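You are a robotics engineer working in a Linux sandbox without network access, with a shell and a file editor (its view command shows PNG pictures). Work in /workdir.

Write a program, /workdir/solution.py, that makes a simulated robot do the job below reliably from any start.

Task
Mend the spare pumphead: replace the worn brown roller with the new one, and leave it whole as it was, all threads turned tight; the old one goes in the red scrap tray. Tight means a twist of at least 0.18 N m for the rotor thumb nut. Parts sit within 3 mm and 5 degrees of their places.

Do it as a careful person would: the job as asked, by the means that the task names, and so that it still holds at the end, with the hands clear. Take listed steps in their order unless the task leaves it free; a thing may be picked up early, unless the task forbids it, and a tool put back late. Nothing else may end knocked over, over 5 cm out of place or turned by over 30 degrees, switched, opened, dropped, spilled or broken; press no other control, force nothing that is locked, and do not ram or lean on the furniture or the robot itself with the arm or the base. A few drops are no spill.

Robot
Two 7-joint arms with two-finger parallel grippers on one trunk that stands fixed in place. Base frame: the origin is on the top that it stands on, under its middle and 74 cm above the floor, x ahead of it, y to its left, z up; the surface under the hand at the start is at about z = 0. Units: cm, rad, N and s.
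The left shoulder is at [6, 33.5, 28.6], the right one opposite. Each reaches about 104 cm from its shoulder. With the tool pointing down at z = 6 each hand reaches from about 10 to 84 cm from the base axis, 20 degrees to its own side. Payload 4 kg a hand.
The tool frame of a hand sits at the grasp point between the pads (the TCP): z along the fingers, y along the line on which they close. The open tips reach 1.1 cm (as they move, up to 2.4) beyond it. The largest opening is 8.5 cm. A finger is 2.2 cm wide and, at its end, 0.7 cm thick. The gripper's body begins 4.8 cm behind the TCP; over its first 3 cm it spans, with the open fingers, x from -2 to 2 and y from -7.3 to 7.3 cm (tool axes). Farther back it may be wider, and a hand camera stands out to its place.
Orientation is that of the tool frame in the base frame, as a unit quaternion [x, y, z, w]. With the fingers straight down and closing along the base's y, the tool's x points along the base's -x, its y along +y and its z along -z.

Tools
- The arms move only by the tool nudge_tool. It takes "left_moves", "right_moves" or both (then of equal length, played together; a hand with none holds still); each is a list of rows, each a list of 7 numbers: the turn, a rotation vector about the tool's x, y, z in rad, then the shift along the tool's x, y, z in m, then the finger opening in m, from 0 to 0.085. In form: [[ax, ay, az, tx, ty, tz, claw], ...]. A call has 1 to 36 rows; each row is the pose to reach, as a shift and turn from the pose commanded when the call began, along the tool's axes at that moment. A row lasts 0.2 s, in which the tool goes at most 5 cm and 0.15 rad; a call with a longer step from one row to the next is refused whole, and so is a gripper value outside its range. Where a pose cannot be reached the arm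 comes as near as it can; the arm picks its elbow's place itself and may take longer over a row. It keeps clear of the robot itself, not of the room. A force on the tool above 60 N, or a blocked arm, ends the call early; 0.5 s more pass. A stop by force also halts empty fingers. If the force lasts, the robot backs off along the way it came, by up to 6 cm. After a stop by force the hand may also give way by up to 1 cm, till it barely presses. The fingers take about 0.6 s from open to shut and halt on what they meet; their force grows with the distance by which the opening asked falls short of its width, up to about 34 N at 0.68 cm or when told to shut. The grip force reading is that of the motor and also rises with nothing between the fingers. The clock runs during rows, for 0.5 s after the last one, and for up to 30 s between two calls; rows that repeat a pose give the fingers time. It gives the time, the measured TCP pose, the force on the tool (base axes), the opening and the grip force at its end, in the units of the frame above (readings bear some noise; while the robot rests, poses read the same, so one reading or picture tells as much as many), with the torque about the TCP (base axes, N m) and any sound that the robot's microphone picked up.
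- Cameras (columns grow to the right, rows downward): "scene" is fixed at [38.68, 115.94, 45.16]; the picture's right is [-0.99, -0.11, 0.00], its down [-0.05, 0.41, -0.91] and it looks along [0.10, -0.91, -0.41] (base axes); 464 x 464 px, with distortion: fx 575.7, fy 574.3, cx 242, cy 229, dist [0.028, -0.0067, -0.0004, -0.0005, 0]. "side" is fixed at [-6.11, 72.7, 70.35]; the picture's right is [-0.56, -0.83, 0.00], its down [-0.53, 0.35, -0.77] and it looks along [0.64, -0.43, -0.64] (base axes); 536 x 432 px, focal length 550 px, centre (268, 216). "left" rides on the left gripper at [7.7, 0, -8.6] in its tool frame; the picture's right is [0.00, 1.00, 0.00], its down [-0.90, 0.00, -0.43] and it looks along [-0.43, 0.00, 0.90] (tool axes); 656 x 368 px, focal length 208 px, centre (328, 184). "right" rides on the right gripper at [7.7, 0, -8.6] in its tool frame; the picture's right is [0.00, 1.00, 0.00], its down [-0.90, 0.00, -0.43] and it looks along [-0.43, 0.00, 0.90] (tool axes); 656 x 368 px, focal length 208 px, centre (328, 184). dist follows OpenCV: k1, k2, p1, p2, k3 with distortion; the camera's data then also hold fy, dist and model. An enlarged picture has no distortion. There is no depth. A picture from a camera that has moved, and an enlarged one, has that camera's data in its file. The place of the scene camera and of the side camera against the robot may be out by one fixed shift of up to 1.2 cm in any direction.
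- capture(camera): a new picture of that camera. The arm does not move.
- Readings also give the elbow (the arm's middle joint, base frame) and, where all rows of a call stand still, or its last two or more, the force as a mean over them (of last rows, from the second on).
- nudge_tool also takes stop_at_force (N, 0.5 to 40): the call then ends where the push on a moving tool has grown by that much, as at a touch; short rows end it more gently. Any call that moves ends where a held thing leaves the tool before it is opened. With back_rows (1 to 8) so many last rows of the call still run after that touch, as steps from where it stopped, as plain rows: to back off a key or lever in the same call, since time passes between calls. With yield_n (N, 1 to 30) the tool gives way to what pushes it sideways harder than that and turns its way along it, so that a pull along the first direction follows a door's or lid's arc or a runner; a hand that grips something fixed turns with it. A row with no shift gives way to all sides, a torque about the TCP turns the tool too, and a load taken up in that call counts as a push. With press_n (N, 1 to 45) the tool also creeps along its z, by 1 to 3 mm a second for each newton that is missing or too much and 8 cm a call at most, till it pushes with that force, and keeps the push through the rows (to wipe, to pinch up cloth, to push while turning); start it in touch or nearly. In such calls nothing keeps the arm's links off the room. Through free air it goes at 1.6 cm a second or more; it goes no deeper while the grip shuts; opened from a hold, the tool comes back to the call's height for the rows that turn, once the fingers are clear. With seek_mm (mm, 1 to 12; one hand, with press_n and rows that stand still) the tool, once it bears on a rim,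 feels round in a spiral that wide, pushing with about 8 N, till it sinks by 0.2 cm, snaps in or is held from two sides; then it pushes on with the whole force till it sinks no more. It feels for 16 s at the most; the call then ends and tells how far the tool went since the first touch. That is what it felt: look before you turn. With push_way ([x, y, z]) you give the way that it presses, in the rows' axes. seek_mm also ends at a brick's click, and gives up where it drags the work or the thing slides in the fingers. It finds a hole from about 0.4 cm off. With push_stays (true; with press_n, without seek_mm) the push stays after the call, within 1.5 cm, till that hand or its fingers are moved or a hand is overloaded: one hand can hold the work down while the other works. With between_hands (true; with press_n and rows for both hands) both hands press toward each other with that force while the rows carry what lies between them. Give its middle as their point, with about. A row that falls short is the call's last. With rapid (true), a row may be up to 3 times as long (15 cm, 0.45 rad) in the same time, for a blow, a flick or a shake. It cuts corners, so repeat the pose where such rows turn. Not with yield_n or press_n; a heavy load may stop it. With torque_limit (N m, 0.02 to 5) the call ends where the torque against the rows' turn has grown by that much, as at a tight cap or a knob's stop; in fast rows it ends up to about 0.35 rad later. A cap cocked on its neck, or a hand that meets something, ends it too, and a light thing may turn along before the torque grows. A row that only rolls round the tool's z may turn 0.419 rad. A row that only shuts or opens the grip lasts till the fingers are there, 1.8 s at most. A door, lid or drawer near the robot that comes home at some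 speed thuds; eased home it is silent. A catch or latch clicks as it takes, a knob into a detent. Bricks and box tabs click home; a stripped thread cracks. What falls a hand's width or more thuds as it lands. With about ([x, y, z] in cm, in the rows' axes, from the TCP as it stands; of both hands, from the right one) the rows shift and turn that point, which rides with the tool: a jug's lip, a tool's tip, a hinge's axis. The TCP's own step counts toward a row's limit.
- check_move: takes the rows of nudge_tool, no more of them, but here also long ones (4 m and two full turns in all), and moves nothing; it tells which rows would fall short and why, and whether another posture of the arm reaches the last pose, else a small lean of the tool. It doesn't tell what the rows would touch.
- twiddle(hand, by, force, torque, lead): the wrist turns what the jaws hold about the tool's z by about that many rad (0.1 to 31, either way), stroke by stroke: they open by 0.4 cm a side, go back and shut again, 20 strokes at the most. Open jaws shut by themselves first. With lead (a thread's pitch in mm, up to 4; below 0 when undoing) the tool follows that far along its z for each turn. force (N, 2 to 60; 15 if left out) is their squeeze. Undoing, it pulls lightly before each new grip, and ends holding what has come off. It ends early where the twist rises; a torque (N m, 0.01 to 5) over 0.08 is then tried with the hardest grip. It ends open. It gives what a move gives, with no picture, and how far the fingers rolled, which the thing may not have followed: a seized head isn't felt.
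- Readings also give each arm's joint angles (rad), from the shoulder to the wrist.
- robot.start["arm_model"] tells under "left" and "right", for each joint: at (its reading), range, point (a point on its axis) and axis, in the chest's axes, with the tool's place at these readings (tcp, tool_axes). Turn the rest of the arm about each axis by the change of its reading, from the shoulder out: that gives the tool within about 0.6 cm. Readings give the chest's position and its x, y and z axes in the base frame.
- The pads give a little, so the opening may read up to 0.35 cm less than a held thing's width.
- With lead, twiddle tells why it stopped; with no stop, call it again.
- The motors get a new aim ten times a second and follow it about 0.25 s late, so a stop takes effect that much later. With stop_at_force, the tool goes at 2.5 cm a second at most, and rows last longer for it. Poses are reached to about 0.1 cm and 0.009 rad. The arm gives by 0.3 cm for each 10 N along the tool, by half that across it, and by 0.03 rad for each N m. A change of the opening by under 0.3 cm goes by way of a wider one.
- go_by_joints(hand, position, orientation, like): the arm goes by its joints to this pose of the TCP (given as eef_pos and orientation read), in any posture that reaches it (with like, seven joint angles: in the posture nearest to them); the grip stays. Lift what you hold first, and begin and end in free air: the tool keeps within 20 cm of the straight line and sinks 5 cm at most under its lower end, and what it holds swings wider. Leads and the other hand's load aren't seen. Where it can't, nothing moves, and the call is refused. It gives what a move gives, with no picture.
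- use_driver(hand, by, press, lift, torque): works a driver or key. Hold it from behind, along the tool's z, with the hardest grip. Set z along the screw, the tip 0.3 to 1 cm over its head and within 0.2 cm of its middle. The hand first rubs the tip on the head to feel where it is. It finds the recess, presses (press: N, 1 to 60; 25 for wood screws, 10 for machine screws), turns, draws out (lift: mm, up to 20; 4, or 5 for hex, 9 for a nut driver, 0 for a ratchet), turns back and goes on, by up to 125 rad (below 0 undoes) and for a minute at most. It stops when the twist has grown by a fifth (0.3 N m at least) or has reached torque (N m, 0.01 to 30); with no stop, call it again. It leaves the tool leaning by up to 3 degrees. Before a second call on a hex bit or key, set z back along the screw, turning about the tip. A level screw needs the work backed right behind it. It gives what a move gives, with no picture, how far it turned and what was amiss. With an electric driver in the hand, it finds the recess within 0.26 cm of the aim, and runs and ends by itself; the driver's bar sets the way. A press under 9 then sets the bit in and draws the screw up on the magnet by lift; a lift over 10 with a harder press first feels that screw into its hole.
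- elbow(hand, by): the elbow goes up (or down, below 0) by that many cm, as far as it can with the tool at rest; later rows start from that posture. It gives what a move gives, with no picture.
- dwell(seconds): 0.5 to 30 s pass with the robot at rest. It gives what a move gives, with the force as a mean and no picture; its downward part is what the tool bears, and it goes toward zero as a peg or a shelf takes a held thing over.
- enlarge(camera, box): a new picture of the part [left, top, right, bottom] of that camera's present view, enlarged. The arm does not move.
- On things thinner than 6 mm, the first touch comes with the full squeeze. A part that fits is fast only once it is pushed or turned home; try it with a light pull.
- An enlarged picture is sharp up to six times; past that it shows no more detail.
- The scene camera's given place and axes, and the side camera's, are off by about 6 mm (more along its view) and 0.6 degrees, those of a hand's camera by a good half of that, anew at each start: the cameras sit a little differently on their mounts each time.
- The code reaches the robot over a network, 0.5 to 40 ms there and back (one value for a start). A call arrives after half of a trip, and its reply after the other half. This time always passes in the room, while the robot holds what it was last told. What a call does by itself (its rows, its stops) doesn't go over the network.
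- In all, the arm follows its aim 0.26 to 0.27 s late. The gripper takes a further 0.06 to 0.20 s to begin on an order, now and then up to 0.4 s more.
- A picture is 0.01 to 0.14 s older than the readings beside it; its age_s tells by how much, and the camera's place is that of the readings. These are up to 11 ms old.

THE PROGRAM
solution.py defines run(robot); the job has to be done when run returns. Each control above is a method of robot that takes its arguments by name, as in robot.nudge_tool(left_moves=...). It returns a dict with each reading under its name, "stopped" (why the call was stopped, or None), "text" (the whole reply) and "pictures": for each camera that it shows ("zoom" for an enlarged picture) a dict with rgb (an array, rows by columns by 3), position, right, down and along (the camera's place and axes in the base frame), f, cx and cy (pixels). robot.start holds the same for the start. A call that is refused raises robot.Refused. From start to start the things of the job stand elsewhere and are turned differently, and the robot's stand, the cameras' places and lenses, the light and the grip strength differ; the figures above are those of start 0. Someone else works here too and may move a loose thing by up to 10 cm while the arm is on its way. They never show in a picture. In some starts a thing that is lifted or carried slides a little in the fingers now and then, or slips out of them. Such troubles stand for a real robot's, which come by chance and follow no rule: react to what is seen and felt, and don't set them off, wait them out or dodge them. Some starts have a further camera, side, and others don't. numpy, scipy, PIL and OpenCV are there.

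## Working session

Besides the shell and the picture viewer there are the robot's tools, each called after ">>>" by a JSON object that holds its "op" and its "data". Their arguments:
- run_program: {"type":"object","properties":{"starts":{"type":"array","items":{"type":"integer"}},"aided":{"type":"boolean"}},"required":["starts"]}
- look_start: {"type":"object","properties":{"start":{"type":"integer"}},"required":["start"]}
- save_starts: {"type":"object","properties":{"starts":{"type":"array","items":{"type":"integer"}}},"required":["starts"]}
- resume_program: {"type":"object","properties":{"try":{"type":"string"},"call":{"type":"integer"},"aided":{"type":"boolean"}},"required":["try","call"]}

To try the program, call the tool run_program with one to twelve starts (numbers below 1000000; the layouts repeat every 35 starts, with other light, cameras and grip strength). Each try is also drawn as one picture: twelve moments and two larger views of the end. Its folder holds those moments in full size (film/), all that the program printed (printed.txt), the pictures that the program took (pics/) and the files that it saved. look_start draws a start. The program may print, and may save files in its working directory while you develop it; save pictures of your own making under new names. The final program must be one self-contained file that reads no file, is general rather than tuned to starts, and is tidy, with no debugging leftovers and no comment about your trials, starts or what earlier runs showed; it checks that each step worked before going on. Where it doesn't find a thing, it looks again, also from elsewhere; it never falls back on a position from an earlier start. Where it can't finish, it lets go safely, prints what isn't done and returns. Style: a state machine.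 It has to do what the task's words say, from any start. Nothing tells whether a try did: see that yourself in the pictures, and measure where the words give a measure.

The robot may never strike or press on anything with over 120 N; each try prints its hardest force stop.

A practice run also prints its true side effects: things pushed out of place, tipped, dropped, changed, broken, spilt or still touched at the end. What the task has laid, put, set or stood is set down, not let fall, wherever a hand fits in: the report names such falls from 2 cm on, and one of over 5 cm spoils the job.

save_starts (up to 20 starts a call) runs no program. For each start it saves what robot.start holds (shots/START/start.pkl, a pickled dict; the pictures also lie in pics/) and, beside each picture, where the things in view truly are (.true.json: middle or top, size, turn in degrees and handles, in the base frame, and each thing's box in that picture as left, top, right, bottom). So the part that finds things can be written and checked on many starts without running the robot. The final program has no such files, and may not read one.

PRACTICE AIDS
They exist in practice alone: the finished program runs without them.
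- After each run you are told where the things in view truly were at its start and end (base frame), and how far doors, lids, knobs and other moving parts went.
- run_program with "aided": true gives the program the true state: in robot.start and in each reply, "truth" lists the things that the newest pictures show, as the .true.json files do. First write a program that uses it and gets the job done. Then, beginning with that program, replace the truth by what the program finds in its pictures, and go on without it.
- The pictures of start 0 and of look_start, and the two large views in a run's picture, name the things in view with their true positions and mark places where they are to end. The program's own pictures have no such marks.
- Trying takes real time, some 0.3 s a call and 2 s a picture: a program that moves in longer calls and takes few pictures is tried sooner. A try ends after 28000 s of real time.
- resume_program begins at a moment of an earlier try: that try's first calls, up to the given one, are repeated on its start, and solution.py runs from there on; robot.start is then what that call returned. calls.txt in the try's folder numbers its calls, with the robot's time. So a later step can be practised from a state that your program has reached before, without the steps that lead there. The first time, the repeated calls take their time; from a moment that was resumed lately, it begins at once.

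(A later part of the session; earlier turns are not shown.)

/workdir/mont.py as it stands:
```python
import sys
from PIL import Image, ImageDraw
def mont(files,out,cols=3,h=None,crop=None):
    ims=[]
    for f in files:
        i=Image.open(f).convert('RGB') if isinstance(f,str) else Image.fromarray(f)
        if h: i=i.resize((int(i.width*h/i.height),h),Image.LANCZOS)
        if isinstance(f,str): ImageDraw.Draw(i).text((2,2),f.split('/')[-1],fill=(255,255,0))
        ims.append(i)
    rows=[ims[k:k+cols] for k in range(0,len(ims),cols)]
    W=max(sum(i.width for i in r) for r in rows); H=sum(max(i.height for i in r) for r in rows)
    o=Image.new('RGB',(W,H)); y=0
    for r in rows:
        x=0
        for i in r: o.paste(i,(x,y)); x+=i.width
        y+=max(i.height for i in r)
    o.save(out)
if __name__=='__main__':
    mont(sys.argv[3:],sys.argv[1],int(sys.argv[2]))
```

```bash
cd /workdir && sed -n 1,290p src/g_job.py
```

```text
# ---------------------------------------------------------------- the job

TIGHT = 0.26        # N m, with a margin over the 0.18 that is asked for
APPROACH = 3.0      # how far over its goal a hand stops to look and to slow down
ASIDE, SCRAP, MOUNT = "set aside", "put in the scrap tray", "mounted"


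class Job:
    """The state machine: each state is a method that gives the next one."""

    def __init__(self, robot):
        self.robot = robot
        self.hands = [Hand(robot, side) for side in ("left", "right")]
        self.bench = b = Bench(self.hands)
        self.main = self.hand = self.hands[0]       # the hand that does the job, and the one in use
        self.steps = [(part, ASIDE) for part in (b.cover, b.nut, b.collar, b.disc)] + [(b.worn, SCRAP)]
        self.steps += [(part, MOUNT) for part in (b.new, b.disc, b.collar, b.nut, b.cover)]
        self.hold = None                            # the held part's pose in the hand's frame
        self.troubles = self.regrips = 0

    @property
    def part(self):
        return self.steps[0][0]

    @property
    def goal(self):
        return self.steps[0][1]

    def run(self):
        state = self.survey
        while state:
            try:
                state = state()
            except (Trouble, self.robot.Refused) as trouble:
                print(f"{state.__name__}: {trouble}")
                self.troubles += 1
                if state == self.give_up:
                    return
                state = self.recover if self.troubles < 8 else self.give_up

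    # ---- helpers

    def use(self, hand):
        if hand is not self.hand:
            self.hand.park()
        self.hand = hand

    def height(self):
        """The TCP's height on the way, so that what it holds clears everything."""
        return TRAVEL if self.hold is None else max(TRAVEL, 12.0 - self.hold[2])

    def vantages(self, near):
        """Moves the hands from one place to look from to the next."""
        main = self.main
        stops = [] if near is None else [(main, main.over(near, 25.0, twist)) for twist in (None, 1.6, -1.6)]
        stops += [(hand, hand.rest) for hand in sorted(self.hands, key=lambda hand: hand is not main)]
        yield from self.visit(stops)
        chart = self.bench.chart
        inland = chart.grid[::50, ::50][chart.room(chart.top)[::50, ::50] > 8]
        for hand in self.hands:
            yield from self.visit([(hand, hand.over(xy, 30.0, 0.0)) for xy in inland
                                   if xy[0] > 15 and 20 < apart(xy, hand.shoulder) < 60])

    def visit(self, stops):
        for hand, stance in stops:
            self.use(hand)
            if hand.can_reach(stance, self.height()):
                hand.travel(stance, self.height())
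                yield hand, self.bench.overview(hand)

    def look_around(self, name, spot, near=None):
        for hand, view in self.vantages(near):
            found = spot(hand, view)
            if found is not None:
                return found
        self.troubles += 3
        raise Trouble(f"the {name} is nowhere to be seen")

    def choose(self, options, opening):
        """Of options (cost, hand, stance), the stance that is cheapest, clear of everything and in reach."""
        posts, ranked = self.bench.obstacles(but=self.part), []
        for cost, hand, stance in options:
            if hand.spans(stance):
                twist = hand.polar(stance)[3]
                cost += 3 * max(2 - clearance(stance, opening, posts), 0) ** 2 + 2 * max(abs(twist) - 1.9, 0)
                ranked.append((cost + 0.2 * abs(twist - hand.polar_now()[3]), hand, stance))
        ranked.sort(key=lambda option: option[0])
        for hand in dict.fromkeys(option[1] for option in ranked):
            self.use(hand)
            for stance in [option[2] for option in ranked if option[1] is hand][:30]:
                if hand.can_reach(stance, self.height()):
                    return stance
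        raise Trouble(f"the place of the {self.part.name} is out of reach")

    def grip_stance(self, pose, yaw, pitch):
        """The stance that takes the part, at this pose, by the middle of its drum."""
        part = self.part
        middle, along = part.middle(pose), hand_axes(yaw, pitch)[:, 2]
        back = part.grip - (part.low + part.high) / 2
        place = middle + back * along
        if pitch or tilt_of(pose) > 0.3:
            lowest = tip_reach(2 * part.radius) * np.cos(pitch) + 1.1 * abs(np.sin(pitch))
            place[2] = max(place[2], self.bench.floor(middle) + 0.25 + lowest)
        return np.array([*place, yaw, pitch])

    def carry_stance(self, foot, yaw):
        """The stance with this yaw that stands the held part upright with its foot at a place."""
        pitch = float(np.clip(-self.hold[4], -0.8, 0.8))
        return np.array([*(foot - hand_axes(yaw, pitch) @ self.hold[:3]), yaw, pitch])

    def held_pose(self):
        return pose_from(self.hand.place + self.hand.axes @ self.hold[:3], self.hand.axes @ axes_of(self.hold))

    def held_posts(self):
        return [] if self.hold is None else self.part.posts(self.held_pose(), 0.3)[-1:]

    def holding(self):
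        return self.hand.gap == 0 and abs(self.hand.opening - 2 * self.part.radius) < 0.45

    def take_hold(self):
        hand, part = self.hand, self.part
        self.hold = pose_from((part.pose[:3] - hand.place) @ hand.axes, hand.axes.T @ axes_of(part.pose))
        self.hold[1] = 0.0

    def let_go(self, rise):
        self.part.pose, self.hold = self.held_pose(), None
        self.hand.set_fingers(2 * self.part.radius + 1.4)
        self.hand.feel(rise, 0.5, 10)

    def check_hold(self):
        """Looks how the part sits in the fingers, since it may have slid."""
        part, hand, bench = self.part, self.hand, self.bench
        if not self.holding():
            raise Trouble(f"the {part.name} has left the fingers")
        view = hand.look_at(part.middle(self.held_pose()), part.radius + 2.2).ride_with_hand()
        loose = 0.03 if hand.calibrated else 0.5
        pose, score = bench.judge(view, part, [self.hold], 0.2, [0.5, 0.2, loose, 0, 0.005, 0.1])
        middle, trials = part.middle(self.hold), []
        for pitch in np.arange(-0.45, 0.5, 0.15):
            trial = pose_from(self.hold[:3], turn([0, pitch, 0]) @ axes_of(self.hold))
            trials += [trial + [*(middle - part.middle(trial) - drop * UP), 0, 0, 0] for drop in (0.0, 0.5)]
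        slid, slid_score = bench.judge(view, part, trials, 0.8, [0.7, 0.2, 0.7, 0, 0.2, 0.2])
        if slid_score > max(score + 0.08, 0.55) and part is not bench.cover:
            pose, score = slid, slid_score
        if score > 0.45:
            self.hold = pose

    def check_head(self):
        """Looks whether the pumphead is still where it was; tells whether it is."""
        bench = self.bench
        pose = bench.see_head(self.hand, [bench.head], 0.5, self.held_posts())
        if pose is None:
            pose = self.look_around("pumphead", bench.spot_head, bench.head)
            self.use(self.main)
            bench.place_head(pose)
            return False
        if apart(pose, bench.head) > 0.2 or abs(pose[5] - bench.head[5]) > 0.03:
            bench.place_head(pose)
        return True

    def see_seated(self):
        """Whether the part is seen in its place on the pumphead."""
        part, seat = self.part, self.bench.seat_of(self.part)
        view = self.hand.look_at(part.middle(seat), part.radius + 2.5)
        pose, score = self.bench.judge(view, part, [seat], 0.3, [0.1, 0.1, 0.5, 0, 0, 0.1])
        return score > 0.4 and np.linalg.norm(pose[:3] - seat[:3]) < 0.35

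    # ---- states: getting ready

    def survey(self):
        """Finds the pumphead and the trays from high up, and picks the arm that reaches them best."""
        bench = self.bench
        for hand in self.hands:
            hand.park()
        for hand in self.hands:
            bench.overview(hand)
        bench.head = self.look_around("pumphead", bench.spot_head)
        bench.scrap = self.look_around("scrap tray", lambda hand, view: bench.spot_tray(view, RED))
        for part in (bench.cover, bench.nut, bench.collar, bench.disc):
            bench.set_mounted(part, pose_at((0, 0), part.seat))

        def strain(hand):
            head, tray = (apart(xy, hand.shoulder) for xy in (bench.head, bench.scrap))
            return 0.02 * abs(head - 45) + sum(weight * (max(27 - d, 0) + 2 * max(d - 66, 0))
                                               for weight, d in ((5, head), (2, tray)))

        self.main = min(self.hands, key=strain)
        return self.calibrate

    def calibrate(self):
        """Looks at the pumphead from several sides, which tells its place and how the camera sits."""
        bench, hand = self.bench, self.main
        self.use(hand)
        side, views, poses = np.sign(hand.polar_now()[3]) or 1.0, [], []
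        for z, twist in ((27, 2.0), (27, 0.0), (27, -2.0), (17, -2.0), (17, 0.0)):
            hand.travel(hand.over(bench.head, z, side * twist))
            if z > 20:
                spares = bench.spot_tray(bench.overview(hand), GREEN)
                bench.spares = spares if bench.spares is None else bench.spares
            view = hand.look_at(bench.head[:3] + 4 * UP, 9.5)
            pose = search(view, whole_outline, [bench.head + [0, 0, 0, 0, 0, a] for a in (-0.06, 0, 0.06)], 2.5)
            pose, share = fit(view, whole_outline, pose, [1, 1, 1, 0.01, 0.01, 0.1], slack=0.4)
            if share > 0.5:
                views.append(view)
                poses.append(pose)
        if len(views) < 4 or max(apart(pose, poses[0]) for pose in poses) > 2.5:
            raise Trouble("the pumphead is not seen where it was")
        head, hand.trim = fit_mount(views, whole_outline, poses)
        bench.place_head(head)
        bench.new.pose = self.look_around("new roller", lambda hand, view: bench.spot_part(hand, view, bench.new), head)
        hand.calibrated = True
        return self.next_step

    def next_step(self):
        if not self.steps:
            return self.finish
        if self.part is self.bench.worn and self.part.home is None:
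            return self.find_worn
        if self.part.mounted:
            return self.reach_mounted
        return self.hunt if self.part.pose is None else self.reach_loose

    def step_done(self):
        print(f"{self.part.name}: {self.goal}")
        self.steps.pop(0)
        self.troubles = self.regrips = 0
        return self.next_step

    # ---- states: taking a part

    def find_worn(self):
        """Tells by its colour on which pin the worn roller sits."""
        bench, hand = self.bench, self.main
        self.use(hand)
        angles = bench.disc.home[5] + THIRD * np.arange(3)
        homes = [pose_at(PIN_CIRCLE * heading(a), bench.worn.seat, a) for a in angles]
        hand.travel(hand.over(bench.head, TRAVEL, None if self.troubles == 0 else 1.5 * (-1) ** self.troubles))
        view = hand.look_at(bench.head[:3] + 5 * UP, 5.0)
        tops = np.array([placed(placed(circle(0.7, 2.4)[:, :3], home), bench.head) for home in homes])
        brown = sample(view.hue_likeness(BROWN), view.project(tops)).mean(1)
        if brown.max() < np.median(brown) + 0.25:
            raise Trouble("no roller looks brown")
        bench.new.home = homes[brown.argmax()]
        bench.set_mounted(bench.worn, bench.new.home)
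        return self.next_step

    def find_holes(self):
        """Measures how the disc's holes, and so the pins, are turned."""
        bench, disc = self.bench, self.bench.disc
        view = self.hand.look_at(disc.middle(disc.pose), 4.5)
        trials = [disc.pose + [0, 0, 0, 0, 0, a] for a in np.arange(0, THIRD, 0.06)]
        pose, score = bench.judge(view, disc, trials, 0.2, [0.2, 0.2, 0.1, 0, 0, 0.1])
        if score < 0.55:
            raise Trouble("the disc's holes are not to be made out")
        bench.set_mounted(disc, pose_at((0, 0), disc.seat, pose[5] - bench.head[5]))

    def grip_yaws(self, pose):
        """The hand's yaws for gripping the part upright, each with a cost."""
        bench, part = self.bench, self.part
        if part is bench.disc:
            return [(0.0, pose[5] + k * np.pi / 3) for k in range(6)]
        if part.mounted and part in (bench.worn, bench.new):
            return [(0.0, pose[5] + np.pi), (0.5, pose[5])]
        return [(0.0, yaw) for yaw in self.hand.stance[3] + np.arange(24) * np.pi / 12]

    def reach_mounted(self):
        """Brings the open fingers round a part that sits on the pumphead, and grips it."""
        bench, part, hand = self.bench, self.part, self.main
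        self.use(hand)
        hand.gap = 2 * part.radius + 1.4
        hand.travel(hand.over(bench.head, TRAVEL))
        if not self.check_head():
            return self.reach_mounted
        if part is bench.disc:
            self.find_holes()
        stance = self.choose([(cost, hand, self.grip_stance(part.pose, yaw, 0.0))
                              for cost, yaw in self.grip_yaws(part.pose)], hand.gap)
        hand.travel(stance)
        hand.settle(raised(stance, APPROACH + 1.0 * (part is bench.worn)))
        return self.unscrew if part is bench.nut else self.grip(stance)

    def reach_loose(self):
        """Brings a hand over a loose part, looking twice on the way down, and grips it."""
        bench, part = self.bench, self.part
        lying = tilt_of(part.pose) > 0.3
        if lying:
            ways = self.turning_grips()
        else:
            ways = [(cost + 8 * abs(pitch) + 5 * bool(pitch), yaw, pitch)
                    for cost, yaw in self.grip_yaws(part.pose) for pitch in (0.0, 0.2, -0.2, 0.4, -0.4)]
```

```bash
cd /workdir && sed -n 290,560p src/g_job.py; cat src/z_dev.py dev.py
```

```text
                    for cost, yaw in self.grip_yaws(part.pose) for pitch in (0.0, 0.2, -0.2, 0.4, -0.4)]
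        opening = min(2 * part.radius + 2.4, 8.2)
        stance = self.choose([(cost + 7 * (hand is not self.main), hand, self.grip_stance(part.pose, yaw, pitch))
                              for hand in self.hands for cost, yaw, pitch in ways], opening)
        hand = self.hand
        hand.gap = opening
        hand.travel(stance)
        for reach in (2.0, 1.0):
            pose = bench.see_part(hand, part, [[part.pose]] if lying else self.resting_upright(), reach)
            if pose is None:
                return self.hunt
            stance[3] += pose[5] - part.pose[5] if part is bench.disc else 0.0
            part.pose, stance = pose, self.grip_stance(pose, *stance[3:])
            hand.settle(raised(stance, APPROACH))
        return self.grip(stance)

    def resting_upright(self):
        return self.bench.resting_poses(self.part, self.part.pose)[:1]

    def turning_grips(self):
        """Grips (cost, yaw, pitch) of a part that lies or stands on its head, from which it can be turned up."""
        axis = axes_of(self.part.pose)[:, 2]
        if axis[2] < -0.7:
            return [(0.0, yaw, pitch) for yaw in np.arange(24) * np.pi / 12 for pitch in (0.78, -0.78)]
        return [(3 * (0.78 - lean), bearing(axis) + np.pi * (side < 0), side * lean)
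                for side in (1, -1) for lean in (0.78, 0.5, 0.2)]

    def grip(self, stance):
        hand, part = self.hand, self.part
        if hand.feel(stance[2] - hand.place[2], 0.4, 6) and hand.place[2] > stance[2] + 0.3:
            raise Trouble(f"the fingers met something over the {part.name}")
        hand.set_fingers(0.0)
        if not self.holding():
            raise Trouble(f"the fingers missed the {part.name}")
        self.take_hold()
        return self.lift

    def turn_nut(self, way, **options):
        """One spell of turning the nut, begun with the open fingers upright and centred on the shaft."""
        hand, nut = self.hand, self.bench.nut
        z = np.clip(hand.place[2], nut.seat + nut.grip - 0.1, nut.entry + nut.grip - 0.3)
        stance = hand.over(self.bench.head, z, 1.2 * way)
        stance[:2] = self.bench.head[:2]
        hand.settle(stance)
        return hand.twiddle(by=31 * way, lead=1.0 * way, force=25, **options)

    def unscrew(self):
        hand, nut = self.hand, self.bench.nut
        hand.feel(nut.seat + nut.grip - hand.place[2], 0.4, 6)
        for _ in range(6):
            stopped = self.turn_nut(-1, torque=0.6)
            if self.holding():
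                nut.pose = pose_at(self.bench.head, nut.entry)
                self.take_hold()
                self.hold[2] = -nut.grip
                return self.lift
            if stopped:
                raise Trouble(f"the nut does not come off ({stopped})")
        raise Trouble("the nut does not come off")

    def lift(self):
        hand, part = self.hand, self.part
        if part.mounted and hand.feel(part.entry - self.held_pose()[2] + 1.0, 0.4, 15) and self.holding():
            self.let_go(APPROACH)
            self.bench.set_mounted(part)
            raise Trouble(f"the {part.name} is stuck")
        part.mounted, part.pose = False, None
        return self.carry

    def carry(self):
        if not self.holding():
            raise Trouble(f"the {self.part.name} has left the fingers")
        if self.goal == SCRAP:
            return self.scrap
        if self.goal == MOUNT and self.fit_to_mount():
            return self.mount
        return self.set_aside

    def fit_to_mount(self):
        return self.hand is self.main and tilt_of(self.hold) < (0.06 if self.regrips < 4 else 0.3)

    # ---- states: putting a part

    def hover(self, xy):
        """Carries the part over a place, with the hand turned so that it has room below."""
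        hand = self.hand
        foot = at(xy, self.bench.floor(xy))
        stance = self.choose([(0.0, hand, self.carry_stance(foot, yaw))
                              for yaw in hand.stance[3] + np.arange(24) * np.pi / 12], 2 * self.part.radius + 1.4)
        hand.travel(stance, self.height())
        return stance[3]

    def set_down(self, xy, yaw):
        """Lowers the part till it touches, and lets go."""
        hand, part = self.hand, self.part
        self.check_hold()
        stance = self.carry_stance(at(xy, self.bench.floor(xy)), yaw)
        axes = hand_axes(*stance[3:])
        rims = np.vstack([circle(part.girth, z)[:, :3] for z in (0.0, part.high)])
        tips = [[x, 0, -tip_reach(2 * part.radius)] for x in (-1.1, 1.1)]
        stance[2] = self.bench.floor(xy) - (np.vstack([placed(rims, self.hold), tips]) @ axes[2]).min()
        hand.go(raised(stance, APPROACH))
        touched = hand.feel(0.7 - APPROACH, 0.5, 4) or hand.feel(-1.7, 0.12, 3)
        if not self.holding():
            raise Trouble(f"the {part.name} has left the fingers")
        if not touched or hand.place[2] > stance[2] + 1.2:
            self.bench.chart.bare &= self.bench.chart.distances(xy) > 3
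            raise Trouble(f"the {part.name} did not touch down where the surface should be")
        self.let_go(APPROACH + 1.0)
        pose = self.bench.see_part(hand, part, self.bench.resting_poses(part, xy), 1.5)
        part.pose = part.pose if pose is None else pose
        return pose is not None

    def set_aside(self):
        """Stands the part on the table, to stay there for a while or to be gripped anew."""
        bench, part, chart = self.bench, self.part, self.bench.chart
        xy = bench.free_spot(part, {self.hand, self.main})
        yaw = self.hover(xy)
        if part is not bench.cover:
            bench.overview(self.hand, self.held_posts())
            if chart.bare[chart.distances(xy) < part.girth + 2].mean() < 0.9:
                raise Trouble(f"the place for the {part.name} is taken")
        self.regrips += 1
        if not self.set_down(xy, yaw):
            return self.hunt
        return self.found

    def scrap(self):
        bench = self.bench
        for _ in range(3):
            yaw = self.hover(bench.scrap)
            seen = bench.spot_tray(bench.overview(self.hand, self.held_posts()), RED)
            if seen is None:
                seen = self.look_around("scrap tray", lambda hand, view: bench.spot_tray(view, RED), bench.scrap)
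            moved, bench.scrap = apart(seen, bench.scrap), seen
            if moved < 2.0:
                return self.found if self.set_down(seen, yaw) else self.hunt
        raise Trouble("the scrap tray is not where it was seen")

    def mount_yaws(self, seat):
        """The hand's yaws for mounting the held part, each with a cost."""
        bench, part, hand = self.bench, self.part, self.hand
        as_it_was = seat[5] - self.hold[5]
        if part is bench.new:
            return [(0.0, seat[5] + np.pi), (0.5, seat[5])]
        if part is bench.disc:
            return [(2.0 * abs(k), as_it_was + k * THIRD) for k in (-1, 0, 1)]
        if part is bench.nut:
            return [(MAX_TWIST - twist, hand.over(seat, TRAVEL, twist)[3]) for twist in (MAX_TWIST - 0.05, 2.0, 1.5)]
        return [(2.0 * abs(a), as_it_was + a) for a in np.arange(-11, 13) * np.pi / 12]

    def mount(self):
        """Lowers the part onto its pin, shaft or rim, feeling for it where it does not go on at once."""
        bench, part, hand = self.bench, self.part, self.hand
        seat = bench.seat_of(part)
        stance = self.choose([(cost, hand, self.carry_stance(seat[:3], yaw)) for cost, yaw in self.mount_yaws(seat)],
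                             2 * part.radius + 1.4)
        hand.travel(stance, self.height())
        if not self.check_head():
            return self.carry
        self.check_hold()
        if not self.fit_to_mount():
            return self.set_aside
        seat, yaw = bench.seat_of(part), stance[3]
        if part is bench.disc:
            yaw += wrap(seat[5] - self.hold[5] - yaw, THIRD)
        entry = self.carry_stance(at(seat, part.entry), yaw)
        hand.go(raised(entry, min(APPROACH, hand.place[2] - entry[2])))
        if hand.feel(entry[2] + 0.5 - hand.place[2], 0.5, 4):
            raise Trouble(f"the {part.name} met something on its way down")
        hand.settle(raised(entry, 0.5))
        if part is bench.nut:
            return self.start_thread
        hand.feel(part.seat - part.entry - 0.9, 0.12, 3)
        for width_mm in (3, 3, 5, 5):
            if self.held_pose()[2] < part.seat + 0.22 or not self.holding():
                break
            hand.seek(width_mm)
        foot = self.held_pose()
        if not self.holding() or foot[2] > part.seat + 0.22 or apart(foot, seat) > 0.6:
            raise Trouble(f"the {part.name} does not go home")
        self.let_go(APPROACH + 1.0)
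        if not self.see_seated():
            return self.hunt
        bench.set_mounted(part)
        return self.step_done

    def start_thread(self):
        """Turns the nut on the shaft under a light push, and pulls to feel whether the thread has caught."""
        hand, nut = self.hand, self.bench.nut
        if not hand.feel(-1.2, 0.12, 3):
            raise Trouble("the nut missed the shaft")
        place, axes = hand.aim
        middle = self.held_pose()[:3]
        turns = [turn(-a * axes[:, 2]) for a in np.linspace(0, hand.polar_now()[3] + MAX_TWIST, 37)[1:]]
        hand.play([(middle + t @ (place - middle), t @ axes) for t in turns], press_n=4, torque_limit=0.15)
        if not hand.feel(0.45, 0.05, 4) or not self.holding():
            raise Trouble("the nut's thread has not caught")
        self.hold = None
        hand.set_fingers(2 * nut.radius + 1.4)
        self.bench.set_mounted(nut)
        return self.tighten

    def tighten(self):
        for _ in range(6):
            stopped = self.turn_nut(1, torque=TIGHT)
            if "torque asked" in stopped:
                self.hand.feel(APPROACH + 1.0, 0.5, 10)
                if not self.see_seated():
                    raise Trouble("the nut is tight but not down on the collar")
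                return self.step_done
            if stopped:
                raise Trouble(f"the nut does not turn on ({stopped})")
        raise Trouble("the nut does not get tight")

    # ---- states: when things are not as they should be, and the end

    def hunt(self):
        """Looks for a part that is not where it should be."""
        bench, part = self.bench, self.part
        near = self.hand.place if part.pose is None else part.pose
        part.pose = self.look_around(part.name, lambda hand, view: bench.spot_part(hand, view, part), near)
        self.troubles += 1
        return self.found if self.troubles < 8 else self.give_up

    def found(self):
        """The part has been seen lying loose: that may be all that the step asks for."""
        in_tray = apart(self.part.middle(self.part.pose), self.bench.scrap) < 4.5
        return self.step_done if self.goal == ASIDE or (self.goal == SCRAP and in_tray) else self.reach_loose

    def recover(self):
        """Backs off upward and goes on from what the fingers hold."""
        hand = self.hand
        if not self.main.calibrated:
            return self.survey
        was_held = self.hold is not None
        hand.set_fingers(hand.gap)
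        if not (was_held and self.holding()):
            self.hold = None
            hand.set_fingers(min(max(2 * self.part.radius, hand.opening) + 1.4, 8.5))
        if hand.place[2] < self.height() - 0.5:
            hand.feel(self.height() - hand.place[2], 0.5, 20)
        if self.hold is not None:
            return self.carry
        if was_held:
            self.part.mounted, self.part.pose = False, None
        return self.next_step

    def finish(self):
        for hand in self.hands:
            hand.park()
        print("The pumphead is mended.")

    def give_up(self):
        for part, goal in self.steps:
            print(f"Not done: the {part.name} is not {goal}.")
        if self.hold is not None and self.holding():
            xy = self.bench.free_spot(self.part, [self.hand])
            self.set_down(xy, self.hover(xy))
        self.hand.set_fingers(min(self.hand.opening + 1.4, 8.5))
        self.hand.park()


def run(robot):
    Job(robot).run()


# ======== development wrapper (not part of the final program)
import pickle as _pickle, time as _time, traceback as _tb
class _Rec:
    def __init__(s, robot):
        s.r, s.Refused, s.start, s.f, s.n, s.now, s.truth = robot, robot.Refused, robot.start, open('log.pkl', 'wb'), 0, 0.0, {}
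        s.save('start', {}, robot.start)
    def save(s, name, kw, r):
        q = dict(r)
        if 'pictures' in q: q['pictures'] = {k: dict(p, rgb=cv2.imencode('.png', np.asarray(p['rgb']))[1]) for k, p in q['pictures'].items()}
        _pickle.dump((name, kw, q), s.f); s.f.flush(); s.now = r.get('time', s.now); s.n += 1
        for t in r.get('truth') or []:
            if 'centre' in t: s.truth[t['name']] = t
    def __getattr__(s, name):
        def call(**kw):
            try: r = getattr(s.r, name)(**kw)
            except s.Refused as e:
                s.save(name, kw, {'refused': str(e)}); raise
            s.save(name, kw, r)
            if name in ('twiddle', 'elbow') or (name == 'nudge_tool' and (r['stopped'] or 'press_n' in kw)):
                side = kw.get('hand') or ('left' if 'left_moves' in kw else 'right')
                _note(' ', name, {k: v for k, v in kw.items() if 'moves' not in k and k not in ('hand', 'push_way')}, r[side + '_eef_pos'], 'F', r[side + '_ft_force'], 'w', r[side + '_gripper_width'], 'j7', r[side + '_joint angles'][6], r.get('fingers rolled', ''), (r['stopped'] or '').replace('the force on the tool changed by as much as was asked', 'touch').split('; the commanded')[0][:170])
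            return r
        return call
_REC = []
def _fmt(x):
    if isinstance(x, np.ndarray): return np.array2string(x, precision=2, suppress_small=True, max_line_width=200)
    if isinstance(x, float): return f'{x:.2f}'
    if isinstance(x, tuple): return ' '.join(map(_fmt, x))
    return str(x)
def _note(*a):
    with open('notes.txt', 'a') as f: print(f'{_REC[0].n:4d} {_REC[0].now:6.1f}', *map(_fmt, a), file=f)
def _trace(cls, name, show):
    f = getattr(cls, name)
    def g(self, *a, **k):
        r = f(self, *a, **k); show(self, a, r); return r
    g.__name__ = name; setattr(cls, name, g)
def _state(name):
    f = getattr(Job, name)
    def g(self):
        _note('==', name, self.part.name if self.steps else '', self.hand.side)
        try: return f(self)
        except Exception as e:
            _note('!!', repr(e)[:300]); raise
    g.__name__ = name; setattr(Job, name, g)
for _n in _STATES if '_STATES' in dir() else 'survey calibrate find_worn reach_mounted reach_loose unscrew lift set_aside scrap mount start_thread tighten hunt recover finish give_up inspect'.split():
    if hasattr(Job, _n): _state(_n)
_trace(Bench, 'judge', lambda s, a, r: _note('   judge', a[1].name, len(a[2]), r, 'd', r[0] - a[2][0] if len(a[2]) == 1 else ''))
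_trace(Bench, 'see_head', lambda s, a, r: _note('   head', r if r is None or s.head is None else r - s.head))
_trace(Bench, 'place_head', lambda s, a, r: _note('   place_head', s.head, [np.round(h.trim, 3).tolist() for h in s.hands if h.trim.any()]))
_trace(Bench, 'spot_tray', lambda s, a, r: _note('   tray', r))
_trace(Job, 'choose', lambda s, a, r: _note('   choose', s.hand.side, r, 'polar', s.hand.polar(r)[[0, 3]], 'clear', clearance(r, a[1], s.bench.obstacles(s.part))))
_trace(Job, 'check_hold', lambda s, a, r: _note('   hold', s.hold, 'w', s.hand.opening))
_trace(Job, 'see_seated', lambda s, a, r: _note('   seated', r))
def run(robot):
    t0 = _time.time(); rec = _Rec(robot); _REC.append(rec)
    try: Job(rec).run()
    except Exception: _note(_tb.format_exc()); _tb.print_exc()
    print('real', round(_time.time() - t0), 'cpu', round(_time.process_time()))
import pickle, glob, numpy as np, cv2, sys, types, time
from mont import mont
def build(parts='abcdefgh'):
    return ''.join(open(f).read() for f in sorted(glob.glob('/workdir/src/*.py')) if f.split('/')[-1][0] in parts)
def handof(r, side, trim=np.zeros(6), cast=np.zeros(2)):
    if side+'_eef_pos' not in r:
        c=list(r['pictures'].values())[0]; M=np.array([[0,1,0],[-.9026,0,-.4305],[-.4305,0,.9026]]).T
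        R=np.array([c[k] for k in('right','down','along')]).T@M.T
        return types.SimpleNamespace(place=np.array(c['position'])-R@[7.7,0,-8.6],axes=R@TOOL_AXES,opening=8.5,trim=trim,cast=cast,mounts=[[-7.68,0,8.55]])
    return types.SimpleNamespace(place=np.array(r[side+'_eef_pos'],float), axes=Rotation.from_quat(r[side+'_orientation']).as_matrix()@TOOL_AXES, opening=r[side+'_gripper_width'], trim=trim, cast=cast,mounts=[[-7.68,0,8.55]])
def rgb_of(view): return np.clip(np.exp(view.level)-12+.5,0,255).astype(np.uint8)
def draw(view, outline, pose, posts=(), k=2, crop=True, im=None, col=(255,0,255), text=None):
    if im is None: im=cv2.resize(rgb_of(view),None,fx=k,fy=k,interpolation=cv2.INTER_CUBIC)
    p,n=visible_outline(view,outline,pose,posts)
    for u,v in view.project(placed(p,pose)):
        cv2.circle(im,(int(((u+.5)*k-.5)*8),int(((v+.5)*k-.5)*8)),10,col,-1,cv2.LINE_AA,3)
    if crop: h,w=im.shape[:2]; im=im[:,(w-h)//2:(w+h)//2].copy()
    if text: cv2.putText(im,text,(4,26),0,0.9,(255,255,0),2)
    return im
def tru(r,name):
    for t in r.get('truth',[]):
        if t['name']==name and 'centre' in t: return t
exec(build())
np.set_printoptions(suppress=True, precision=3, linewidth=170)
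def log(run):
    out=[]
    with open(f'/workdir/runs/{run}/log.pkl','rb') as f:
        while True:
            try: out.append(pickle.load(f))
            except Exception: return out
def dec(p): return dict(p, rgb=cv2.imdecode(p['rgb'], cv2.IMREAD_UNCHANGED))
```

```bash
cd /workdir && ls runs | head -40; cut -c1-200 runs/013_start6/notes.txt | sed -n 1,175p
```

```text
003_start0
004_start0
005_start0
006_start0
007_start0
008_start0
009_start0
010_start0
011_start1
011_start17
011_start20
011_start23
011_start30
011_start5
012_start0
012_start20
012_start23
012_start5
013_start1
013_start10
013_start15
013_start2
013_start20
013_start23
013_start3
013_start4
013_start6
013_start7
013_start8
013_start9
   1    0.0 == survey cover left
   9    6.4    head [46.16 30.25  0.2   0.    0.    0.19]
  12    8.4    tray [52.02 52.92]
  12    8.4 == calibrate cover left
  14   11.7    tray [17.17 14.17]
  17   16.2    tray [16.91 17.63]
  20   20.7    tray None
  25   26.6    place_head [45.79 30.72  0.    0.    0.    0.19] [[0.138, -0.09, -0.107, 0.003, 0.006, 0.003]]
  29   28.0    judge new roller 1 [25.14 21.95  0.07  0.    0.    0.  ] 0.93 d [0.87 0.12 0.07 0.   0.   0.  ]
  29   28.0    judge new roller 10 [23.73 21.52  0.95 -0.44  1.47  0.  ] 0.68 d 
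  29   28.0 == reach_mounted cover left
  31   30.5    head [-0.   -0.04  0.    0.    0.    0.  ]
  32   30.5    choose left [45.79 30.72 12.7   3.09  0.  ] polar [39.84  0.  ] clear 1.46
  37   36.1 == lift cover left
  38   37.7 == set_aside cover left
  39   37.7    choose left [66.   34.    9.64  3.09  0.  ] polar [59.99 -0.07] clear 12.06
  41   40.0    judge cover 1 [-0.05 -0.02 -9.64 -0.   -0.   -2.9 ] 0.86 d [-0.08 -0.02 -0.    0.   -0.    0.  ]
  41   40.0    judge cover 14 [-0.11 -0.02 -9.67 -0.    0.01 -2.9 ] 0.98 d 
  41   40.0    hold [-0.05 -0.02 -9.64 -0.   -0.   -2.9 ] w 2.79
  44   45.5   nudge_tool {'stop_at_force': 3} [65.88, 33.92, 9.62] F [-0.5, 0.5, 0.4] w 2.79 j7 0.05  stopped in row 10 (left hand): touch
  47   48.9    judge cover 1 [65.96 33.91  0.    0.    0.    0.19] 1.00 d [-0.04 -0.09  0.    0.    0.    0.  ]
  47   48.9    judge cover 20 [64.8  41.3   1.4   1.55  0.03  0.  ] 0.08597428 d 
  47   48.9 == reach_mounted thumb nut left
  49   51.3    head [ 0.   -0.01  0.    0.    0.    0.  ]
  50   51.3    choose left [45.79 30.72 10.5   3.01  0.  ] polar [39.84 -0.07] clear 1.12
  52   53.1 == unscrew thumb nut left
  56  122.1   twiddle {'by': -31, 'lead': -1.0, 'force': 25, 'torque': 0.6} [45.77, 30.72, 10.86] F [0.1, 0.2, -0.1] w 3.86 j7 -3.02 -14.49 
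  61  195.2   twiddle {'by': -31, 'lead': -1.0, 'force': 25, 'torque': 0.6} [45.8, 30.74, 11.12] F [-0.5, 0.5, 0.6] w 3.86 j7 -3.03 -14.49 
  64  248.3   twiddle {'by': -31, 'lead': -1.0, 'force': 25, 'torque': 0.6} [45.76, 30.7, 11.59] F [-0.4, -0.3, -0.5] w 2.59 j7 -2.97 -11.35 it has come off its thread and is still held
  64  248.3 == lift thumb nut left
  65  249.2 == set_aside thumb nut left
  66  249.2    choose left [42.5  14.04  2.7   4.59 -0.01] polar [41.12  1.92] clear 6.01
  69  254.1    judge thumb nut 1 [ 0.03  0.09 -2.69  0.    0.01 -0.66] 0.95 d [ 0.01  0.09  0.01  0.   -0.    0.  ]
  69  254.1    judge thumb nut 14 [-0.03  0.09 -2.63  0.    0.01 -0.66] 0.96 d 
  69  254.1    hold [ 0.03  0.09 -2.69  0.    0.01 -0.66] w 2.59
  72  259.7   nudge_tool {'stop_at_force': 3} [42.46, 14.08, 2.68] F [-0.7, 0.1, 1.5] w 2.59 j7 -1.22  stopped in row 9 (left hand): touch
  75  263.4    judge thumb nut 1 [42.44 14.09 -0.    0.    0.   -2.35] 0.93 d [-0.06  0.09 -0.    0.    0.    0.  ]
  75  263.4    judge thumb nut 1 [42.37 13.63  1.7   3.14  0.    0.  ] 0.49 d [-0.13 -0.37  0.    0.    0.    0.  ]
  75  263.4    judge thumb nut 20 [42.47 15.03  1.26  1.84 -0.1   0.  ] 0.58 d 
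  75  263.4 == reach_mounted collar left
  77  265.9    head [-0.02  0.22  0.    0.    0.   -0.  ]
  77  265.9    place_head [45.77 30.94  0.    0.    0.    0.19] [[0.138, -0.09, -0.107, 0.003, 0.006, 0.003]]
  78  265.9    choose left [45.77 30.94  9.25 -1.27  0.  ] polar [39.8   1.92] clear 0.33
  84  272.9 == lift collar left
  85  275.0 == set_aside collar left
  86  275.0    choose left [51.52 15.08  2.65  4.49  0.  ] polar [48.9   1.72] clear 4.28
  89  277.3    judge collar 1 [ 0.34  0.06 -2.67 -0.   -0.    1.45] 0.99 d [ 0.26  0.06 -0.02  0.    0.    0.  ]
  89  277.3    judge collar 14 [ 0.38  0.06 -2.75 -0.    0.03  1.45] 0.99 d 
  89  277.3    hold [ 0.34  0.06 -2.67 -0.   -0.    1.45] w 2.16
  92  282.9   nudge_tool {'stop_at_force': 3} [51.53, 15.41, 2.7] F [0.1, 1.8, 1.2] w 2.16 j7 -1.15  stopped in row 10 (left hand): touch
  95  286.4    judge collar 1 [51.48 15.12 -0.    0.    0.   -0.33] 0.97 d [-0.02  0.12 -0.    0.    0.    0.  ]
  95  286.4    judge collar 10 [51.42 14.92  1.1  -1.31  0.35  0.  ] 0.75 d 
  95  286.4 == reach_mounted disc left
  97  289.0    head [-0.   -0.24  0.    0.    0.    0.01]
  97  289.0    place_head [45.77 30.7   0.    0.    0.    0.19] [[0.138, -0.09, -0.107, 0.003, 0.006, 0.003]]
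  98  289.0    judge disc 35 [45.87 30.7   6.    0.    0.    1.76] 0.88 d 
  99  289.0    choose left [45.77 30.7   8.1   4.9   0.  ] polar [39.81  1.82] clear 0.42
 105  297.1 == lift disc left
 106  299.4 == set_aside disc left
 107  299.4    choose left [61.49 19.88  2.06  4.64  0.  ] polar [57.    1.73] clear 3.17
 110  301.9    judge disc 1 [-0.07 -0.05 -2.06  0.01 -0.   -3.14] 0.92 d [ 0.05 -0.05 -0.    0.    0.   -0.  ]
 110  301.9    judge disc 14 [-0.05 -0.05 -2.08  0.01 -0.01 -3.14] 0.94 d 
 110  301.9    hold [-0.07 -0.05 -2.06  0.01 -0.   -3.14] w 5.55
 113  307.7   nudge_tool {'stop_at_force': 3} [61.5, 19.82, 2.16] F [0.0, 1.0, 1.6] w 5.55 j7 -1.24  stopped in row 8 (left hand): touch
 116  311.2    judge disc 15 [61.5  19.97  0.01  0.    0.    1.5 ] 0.95 d 
 116  311.2 == find_worn worn roller left
 118  313.9 == reach_mounted worn roller left
 120  315.3    head [-0.01  0.04  0.    0.    0.   -0.01]
 121  315.3    choose left [45.37 32.76  7.    4.9   0.  ] polar [39.35  1.77] clear -1.04
 125  321.5 == lift worn roller left
 126  324.1 == scrap worn roller left
 127  324.1    choose left [51.9  53.05  3.92 -0.85  0.  ] polar [50.07  1.88] clear -0.50
 129  326.4    tray [51.55 53.16]
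 130  326.4    judge worn roller 1 [ 0.06 -0.05 -3.54  0.   -0.    3.14] 0.92 d [-0.13 -0.05 -0.02  0.   -0.    0.  ]
 130  326.4    judge worn roller 14 [ 0.16 -0.06 -3.71  0.    0.03  3.14] 0.96 d 
 130  326.4    hold [ 0.06 -0.05 -3.54  0.   -0.    3.14] w 2.00
 133  332.0   nudge_tool {'stop_at_force': 3} [51.5, 53.18, 3.93] F [0.6, 0.4, 0.4] w 2.00 j7 -1.20  stopped in row 8 (left hand): touch
 136  335.7    judge worn roller 1 [51.56 53.08  0.4   0.    0.    2.29] 0.98 d [ 0.01 -0.08 -0.    0.    0.    0.  ]
 136  335.7    judge worn roller 10 [50.85 54.08  1.4   1.27  0.92  0.  ] 0.46 d 
 136  335.7 == reach_loose new roller left
 137  335.7    choose left [24.99 21.52  3.45  4.39  0.2 ] polar [22.18  1.79] clear 2.38
 139  340.5    judge new roller 1 [24.89 21.98  0.    0.    0.    0.  ] 0.96 d [-0.25  0.03  0.    0.    0.    0.  ]
 143  344.0    judge new roller 1 [24.45 20.98  0.    0.    0.    0.  ] 0.009242426 d [-0.44 -1.    0.    0.    0.    0.  ]
 143  344.0 == hunt new roller left
 147  345.9    judge new roller 1 [32.23 16.01  0.    0.    0.    0.  ] 0.99 d [-0.05  0.19  0.    0.    0.    0.  ]
 147  345.9    judge new roller 10 [31.78 17.04  1.    1.7   0.64  0.  ] 0.64 d 
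 147  345.9 == reach_loose new roller left
 148  345.9    choose left [32.23 16.01  3.5  -1.88  0.  ] polar [31.23  1.84] clear 5.23
 150  348.9    judge new roller 1 [32.27 15.94  0.    0.    0.    0.  ] 0.99 d [ 0.04 -0.07  0.    0.    0.    0.  ]
 153  351.7    judge new roller 1 [32.24 15.93  0.01  0.    0.    0.  ] 0.99 d [-0.03 -0.01  0.01  0.    0.    0.  ]
 156  356.0 == lift new roller left
 156  356.0 == mount new roller left
 157  356.0    choose left [45.36 32.8   7.09  4.9  -0.01] polar [39.34  1.77] clear -0.95
 159  360.5   elbow {'by': 15} [45.38, 32.59, 16.13] F [0.2, -0.6, -0.5] w 1.95 j7 -2.04  
 160  360.5    head [ 0.03 -0.05  0.    0.    0.   -0.  ]
 161  360.5    judge new roller 1 [-0.06  0.02 -3.6  -0.    0.01  1.88] 0.82 d [-0.08  0.02 -0.01  0.   -0.    0.  ]
 161  360.5    judge new roller 14 [ 0.05  0.02 -3.82 -0.    0.04  1.88] 0.85 d 
 161  360.5    hold [-0.06  0.02 -3.6  -0.    0.01  1.88] w 1.95
 167  371.5   nudge_tool {'stop_at_force': 3} [45.38, 32.73, 7.73] F [-0.2, 0.7, 0.2] w 1.95 j7 -2.24  stopped in row 26 (left hand): touch
 168  378.9   nudge_tool {'press_n': 8, 'seek_mm': 3} [45.34, 32.84, 7.09] F [0.6, -0.8, 0.2] w 1.95 j7 -2.24  stopped in row 4 (left hand): it sank and bears again, or is held from two sides
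 171  382.4    judge new roller 1 [45.39 32.88  3.62  0.    0.    1.76] 0.93 d [0.02 0.11 0.12 0.   0.   0.  ]
 171  382.4    seated True
 171  382.4 == reach_loose disc left
 172  382.4    choose left [61.5  19.97  2.1   4.64  0.  ] polar [56.99  1.73] clear 3.18
 174  385.1    judge disc 15 [61.44 19.97 -0.    0.    0.    1.5 ] 0.88 d 
 178  389.2    judge disc 15 [61.48 19.96  0.01  0.    0.    1.5 ] 0.97 d 
 181  394.4 == lift disc left
 181  394.4 == mount disc left
 182  394.4    choose left [45.78 30.65  8.18 -1.37 -0.  ] polar [39.83  1.83] clear 0.45
 183  397.1   nudge_tool {} [46.66, 30.21, 16.09] F [0.5, -0.8, 0.5] w 0.00 j7 -2.29  stopped in row 10 (left hand): the held thing left the tool
 183  397.1 !! Trouble('the left hand did not get to its place (stopped in row 10 (left hand): the held thing left the tool; the commanded pose is now the measured one)')
 183  397.1 == recover disc left
 185  399.6 == hunt disc left
 189  400.8    judge disc 15 [92.34 16.77 -0.    0.    0.    0.79] 0.19 d 
 190  400.8    judge disc 15 [55.37 31.7   0.    0.    0.   -0.07] 0.95 d 
 190  400.8 == reach_loose disc left
 191  400.8    choose left [55.37 31.7   2.1   3.07  0.  ] polar [49.37 -0.05] clear -0.07
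 193  408.1   elbow {'by': 15} [55.38, 31.64, 15.92] F [0.2, -0.4, -1.1] w 7.99 j7 -0.12  
 194  408.1    judge disc 15 [55.42 31.63  0.    0.    0.   -0.07] 0.93 d 
 197  411.4    judge disc 15 [55.43 31.66  0.    0.    0.   -0.07] 0.94 d 
 200  416.6 == lift disc left
 200  416.6 == mount disc left
 201  416.6    choose left [45.77 30.69  8.13  4.9  -0.  ] polar [39.82  1.82] clear 0.43
 203  420.9    head [ 0.03  0.    0.    0.    0.   -0.  ]
 204  420.9    judge disc 1 [ 0.04  0.05 -2.14  0.   -0.   -3.14] 0.92 d [ 0.05  0.05 -0.01  0.   -0.    0.  ]
 204  420.9    judge disc 14 [ 0.07  0.05 -2.18  0.   -0.01 -3.14] 0.92 d 
 204  420.9    hold [ 0.04  0.05 -2.14  0.   -0.   -3.14] w 5.59
 208  430.6   nudge_tool {'stop_at_force': 3} [45.7, 30.75, 8.1] F [1.1, 0.2, 0.4] w 5.59 j7 -2.34  stopped in row 28 (left hand): touch
 211  434.1    judge disc 1 [45.74 30.77  6.05  0.    0.    1.76] 0.92 d [-0.03  0.07  0.05  0.    0.   -0.  ]
 211  434.1    seated True
 211  434.1 == reach_loose collar left
 212  434.1    choose left [51.48 15.12  2.65  4.64  0.  ] polar [48.85  1.87] clear 3.84
 214  436.5    judge collar 1 [51.43 15.16  0.    0.    0.   -0.33] 0.88 d [-0.05  0.04  0.    0.    0.    0.  ]
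 218  440.1    judge collar 1 [51.51 15.13 -0.    0.    0.   -0.33] 0.96 d [ 0.08 -0.03 -0.    0.    0.    0.  ]
 221  444.4 == lift collar left
 221  444.4 == mount collar left
 222  444.4    choose left [45.75 30.74  9.31 -1.12 -0.01] polar [39.79  2.08] clear 0.39
 224  447.0    head [-0.05  0.07  0.    0.    0.   -0.01]
 225  447.0    judge collar 1 [ 0.03 -0.02 -2.73 -0.    0.01  1.31] 0.97 d [-0.   -0.02 -0.02  0.    0.    0.  ]
 225  447.0    judge collar 14 [ 0.07 -0.02 -2.82 -0.    0.05  1.31] 0.99 d 
 225  447.0    hold [ 0.03 -0.02 -2.73 -0.    0.01  1.31] w 2.12
 231  457.2   nudge_tool {'stop_at_force': 3} [45.78, 30.82, 9.27] F [-0.4, -0.9, 0.2] w 2.12 j7 -2.61  stopped in row 24 (left hand): touch
 234  460.6    judge collar 1 [45.79 30.79  6.54  0.    0.    0.19] 0.85 d [ 0.02  0.09 -0.06  0.    0.    0.  ]
 234  460.6    seated True
 234  460.6 == reach_loose thumb nut left
 235  460.6    choose left [42.44 14.09  2.7   4.38  0.  ] polar [41.04  1.72] clear 6.12
 237  464.1   elbow {'by': 15} [42.49, 13.96, 15.82] F [0.4, 0.1, 0.0] w 4.91 j7 -2.16  
 238  464.1    judge thumb nut 1 [42.46 14.07 -0.    0.    0.   -2.35] 0.86 d [ 0.02 -0.01 -0.    0.    0.    0.  ]
 242  467.6    judge thumb nut 1 [42.5  14.05 -0.    0.    0.   -2.35] 0.91 d [ 0.04 -0.03 -0.    0.    0.    0.  ]
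 246  472.8 == lift thumb nut left
 246  472.8 == mount thumb nut left
 247  472.8    choose left [45.78 30.67 10.5   5.08  0.  ] polar [39.83  2.  ] clear 1.12
 249  475.4    head [-0.01  0.16  0.    0.    0.   -0.01]
 250  475.4    judge thumb nut 1 [-0.05  0.02 -2.71 -0.   -0.   -0.45] 0.97 d [-0.03  0.02 -0.01  0.    0.    0.  ]
 250  475.4    judge thumb nut 14 [ 0.01  0.01 -2.77 -0.   -0.01 -0.45] 0.97 d 
 250  475.4    hold [-0.05  0.02 -2.71 -0.   -0.   -0.45] w 2.54
 255  480.4 == start_thread thumb nut left
 256  482.4   nudge_tool {'stop_at_force': 3} [45.78, 30.68, 11.05] F [-0.9, -0.4, 0.1] w 2.54 j7 -2.55  stopped in row 8 (left hand): touch
 257  490.2   nudge_tool {'press_n': 4, 'torque_limit': 0.15} [45.79, 30.74, 10.95] F [-2.6, 1.0, 3.5] w 2.54 j7 1.30  
 258  492.5   nudge_tool {'stop_at_force': 4} [45.79, 30.74, 10.95] F [-0.4, -0.3, -1.0] w 2.54 j7 1.30  stopped in row 9 (left hand): touch
 259  493.6 == tighten thumb nut left
 264  567.9   twiddle {'by': 31, 'lead': 1.0, 'force': 25, 'torque': 0.26} [45.8, 30.69, 10.62] F [1.4, -0.1, 0.3] w 3.79 j7 2.71 17.63 
 268  650.0   twiddle {'by': 31, 'lead': 1.0, 'force': 25, 'torque': 0.26} [45.73, 30.75, 10.33] F [-0.2, 0.0, -0.2] w 3.90 j7 0.26 15.60 the twist at the wrist rose to the torque asked for
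 270  652.4    judge thumb nut 1 [45.79 30.67  7.77  0.    0.    0.19] 0.93 d [ 0.02 -0.03 -0.03  0.    0.    0.  ]
 270  652.4    seated True
 270  652.4 == reach_loose cover left
 271  652.4    choose left [65.96 33.91  9.7   1.85  0.  ] polar [59.95 -1.3 ] clear 10.51
 273  657.5   elbow {'by': 15} [65.92, 33.73, 16.19] F [-0.1, -0.2, 0.0] w 5.20 j7 1.29  
 274  657.5    judge cover 1 [65.93 33.9  -0.    0.    0.    0.19] 0.93 d [-0.03 -0.01 -0.    0.    0.    0.  ]
 277  659.5    judge cover 1 [65.96 33.95  0.    0.    0.    0.19] 0.93 d [0.03 0.05 0.   0.   0.   0.  ]
 282  665.3 == lift cover left
 282  665.3 == mount cover left
 283  665.3    choose left [45.73 30.81 12.71  1.86  0.  ] polar [39.77 -1.23] clear 1.45
 284  667.3   nudge_tool {} [59.19, 32.51, 21.72] F [0.4, -0.6, 0.3] w 0.00 j7 0.97  stopped in row 8 (left hand): the held thing left the tool
 284  667.3 !! Trouble('the left hand did not get to its place (stopped in row 8 (left hand): the held thing left the tool; the commanded pose is now the measured one)')
```

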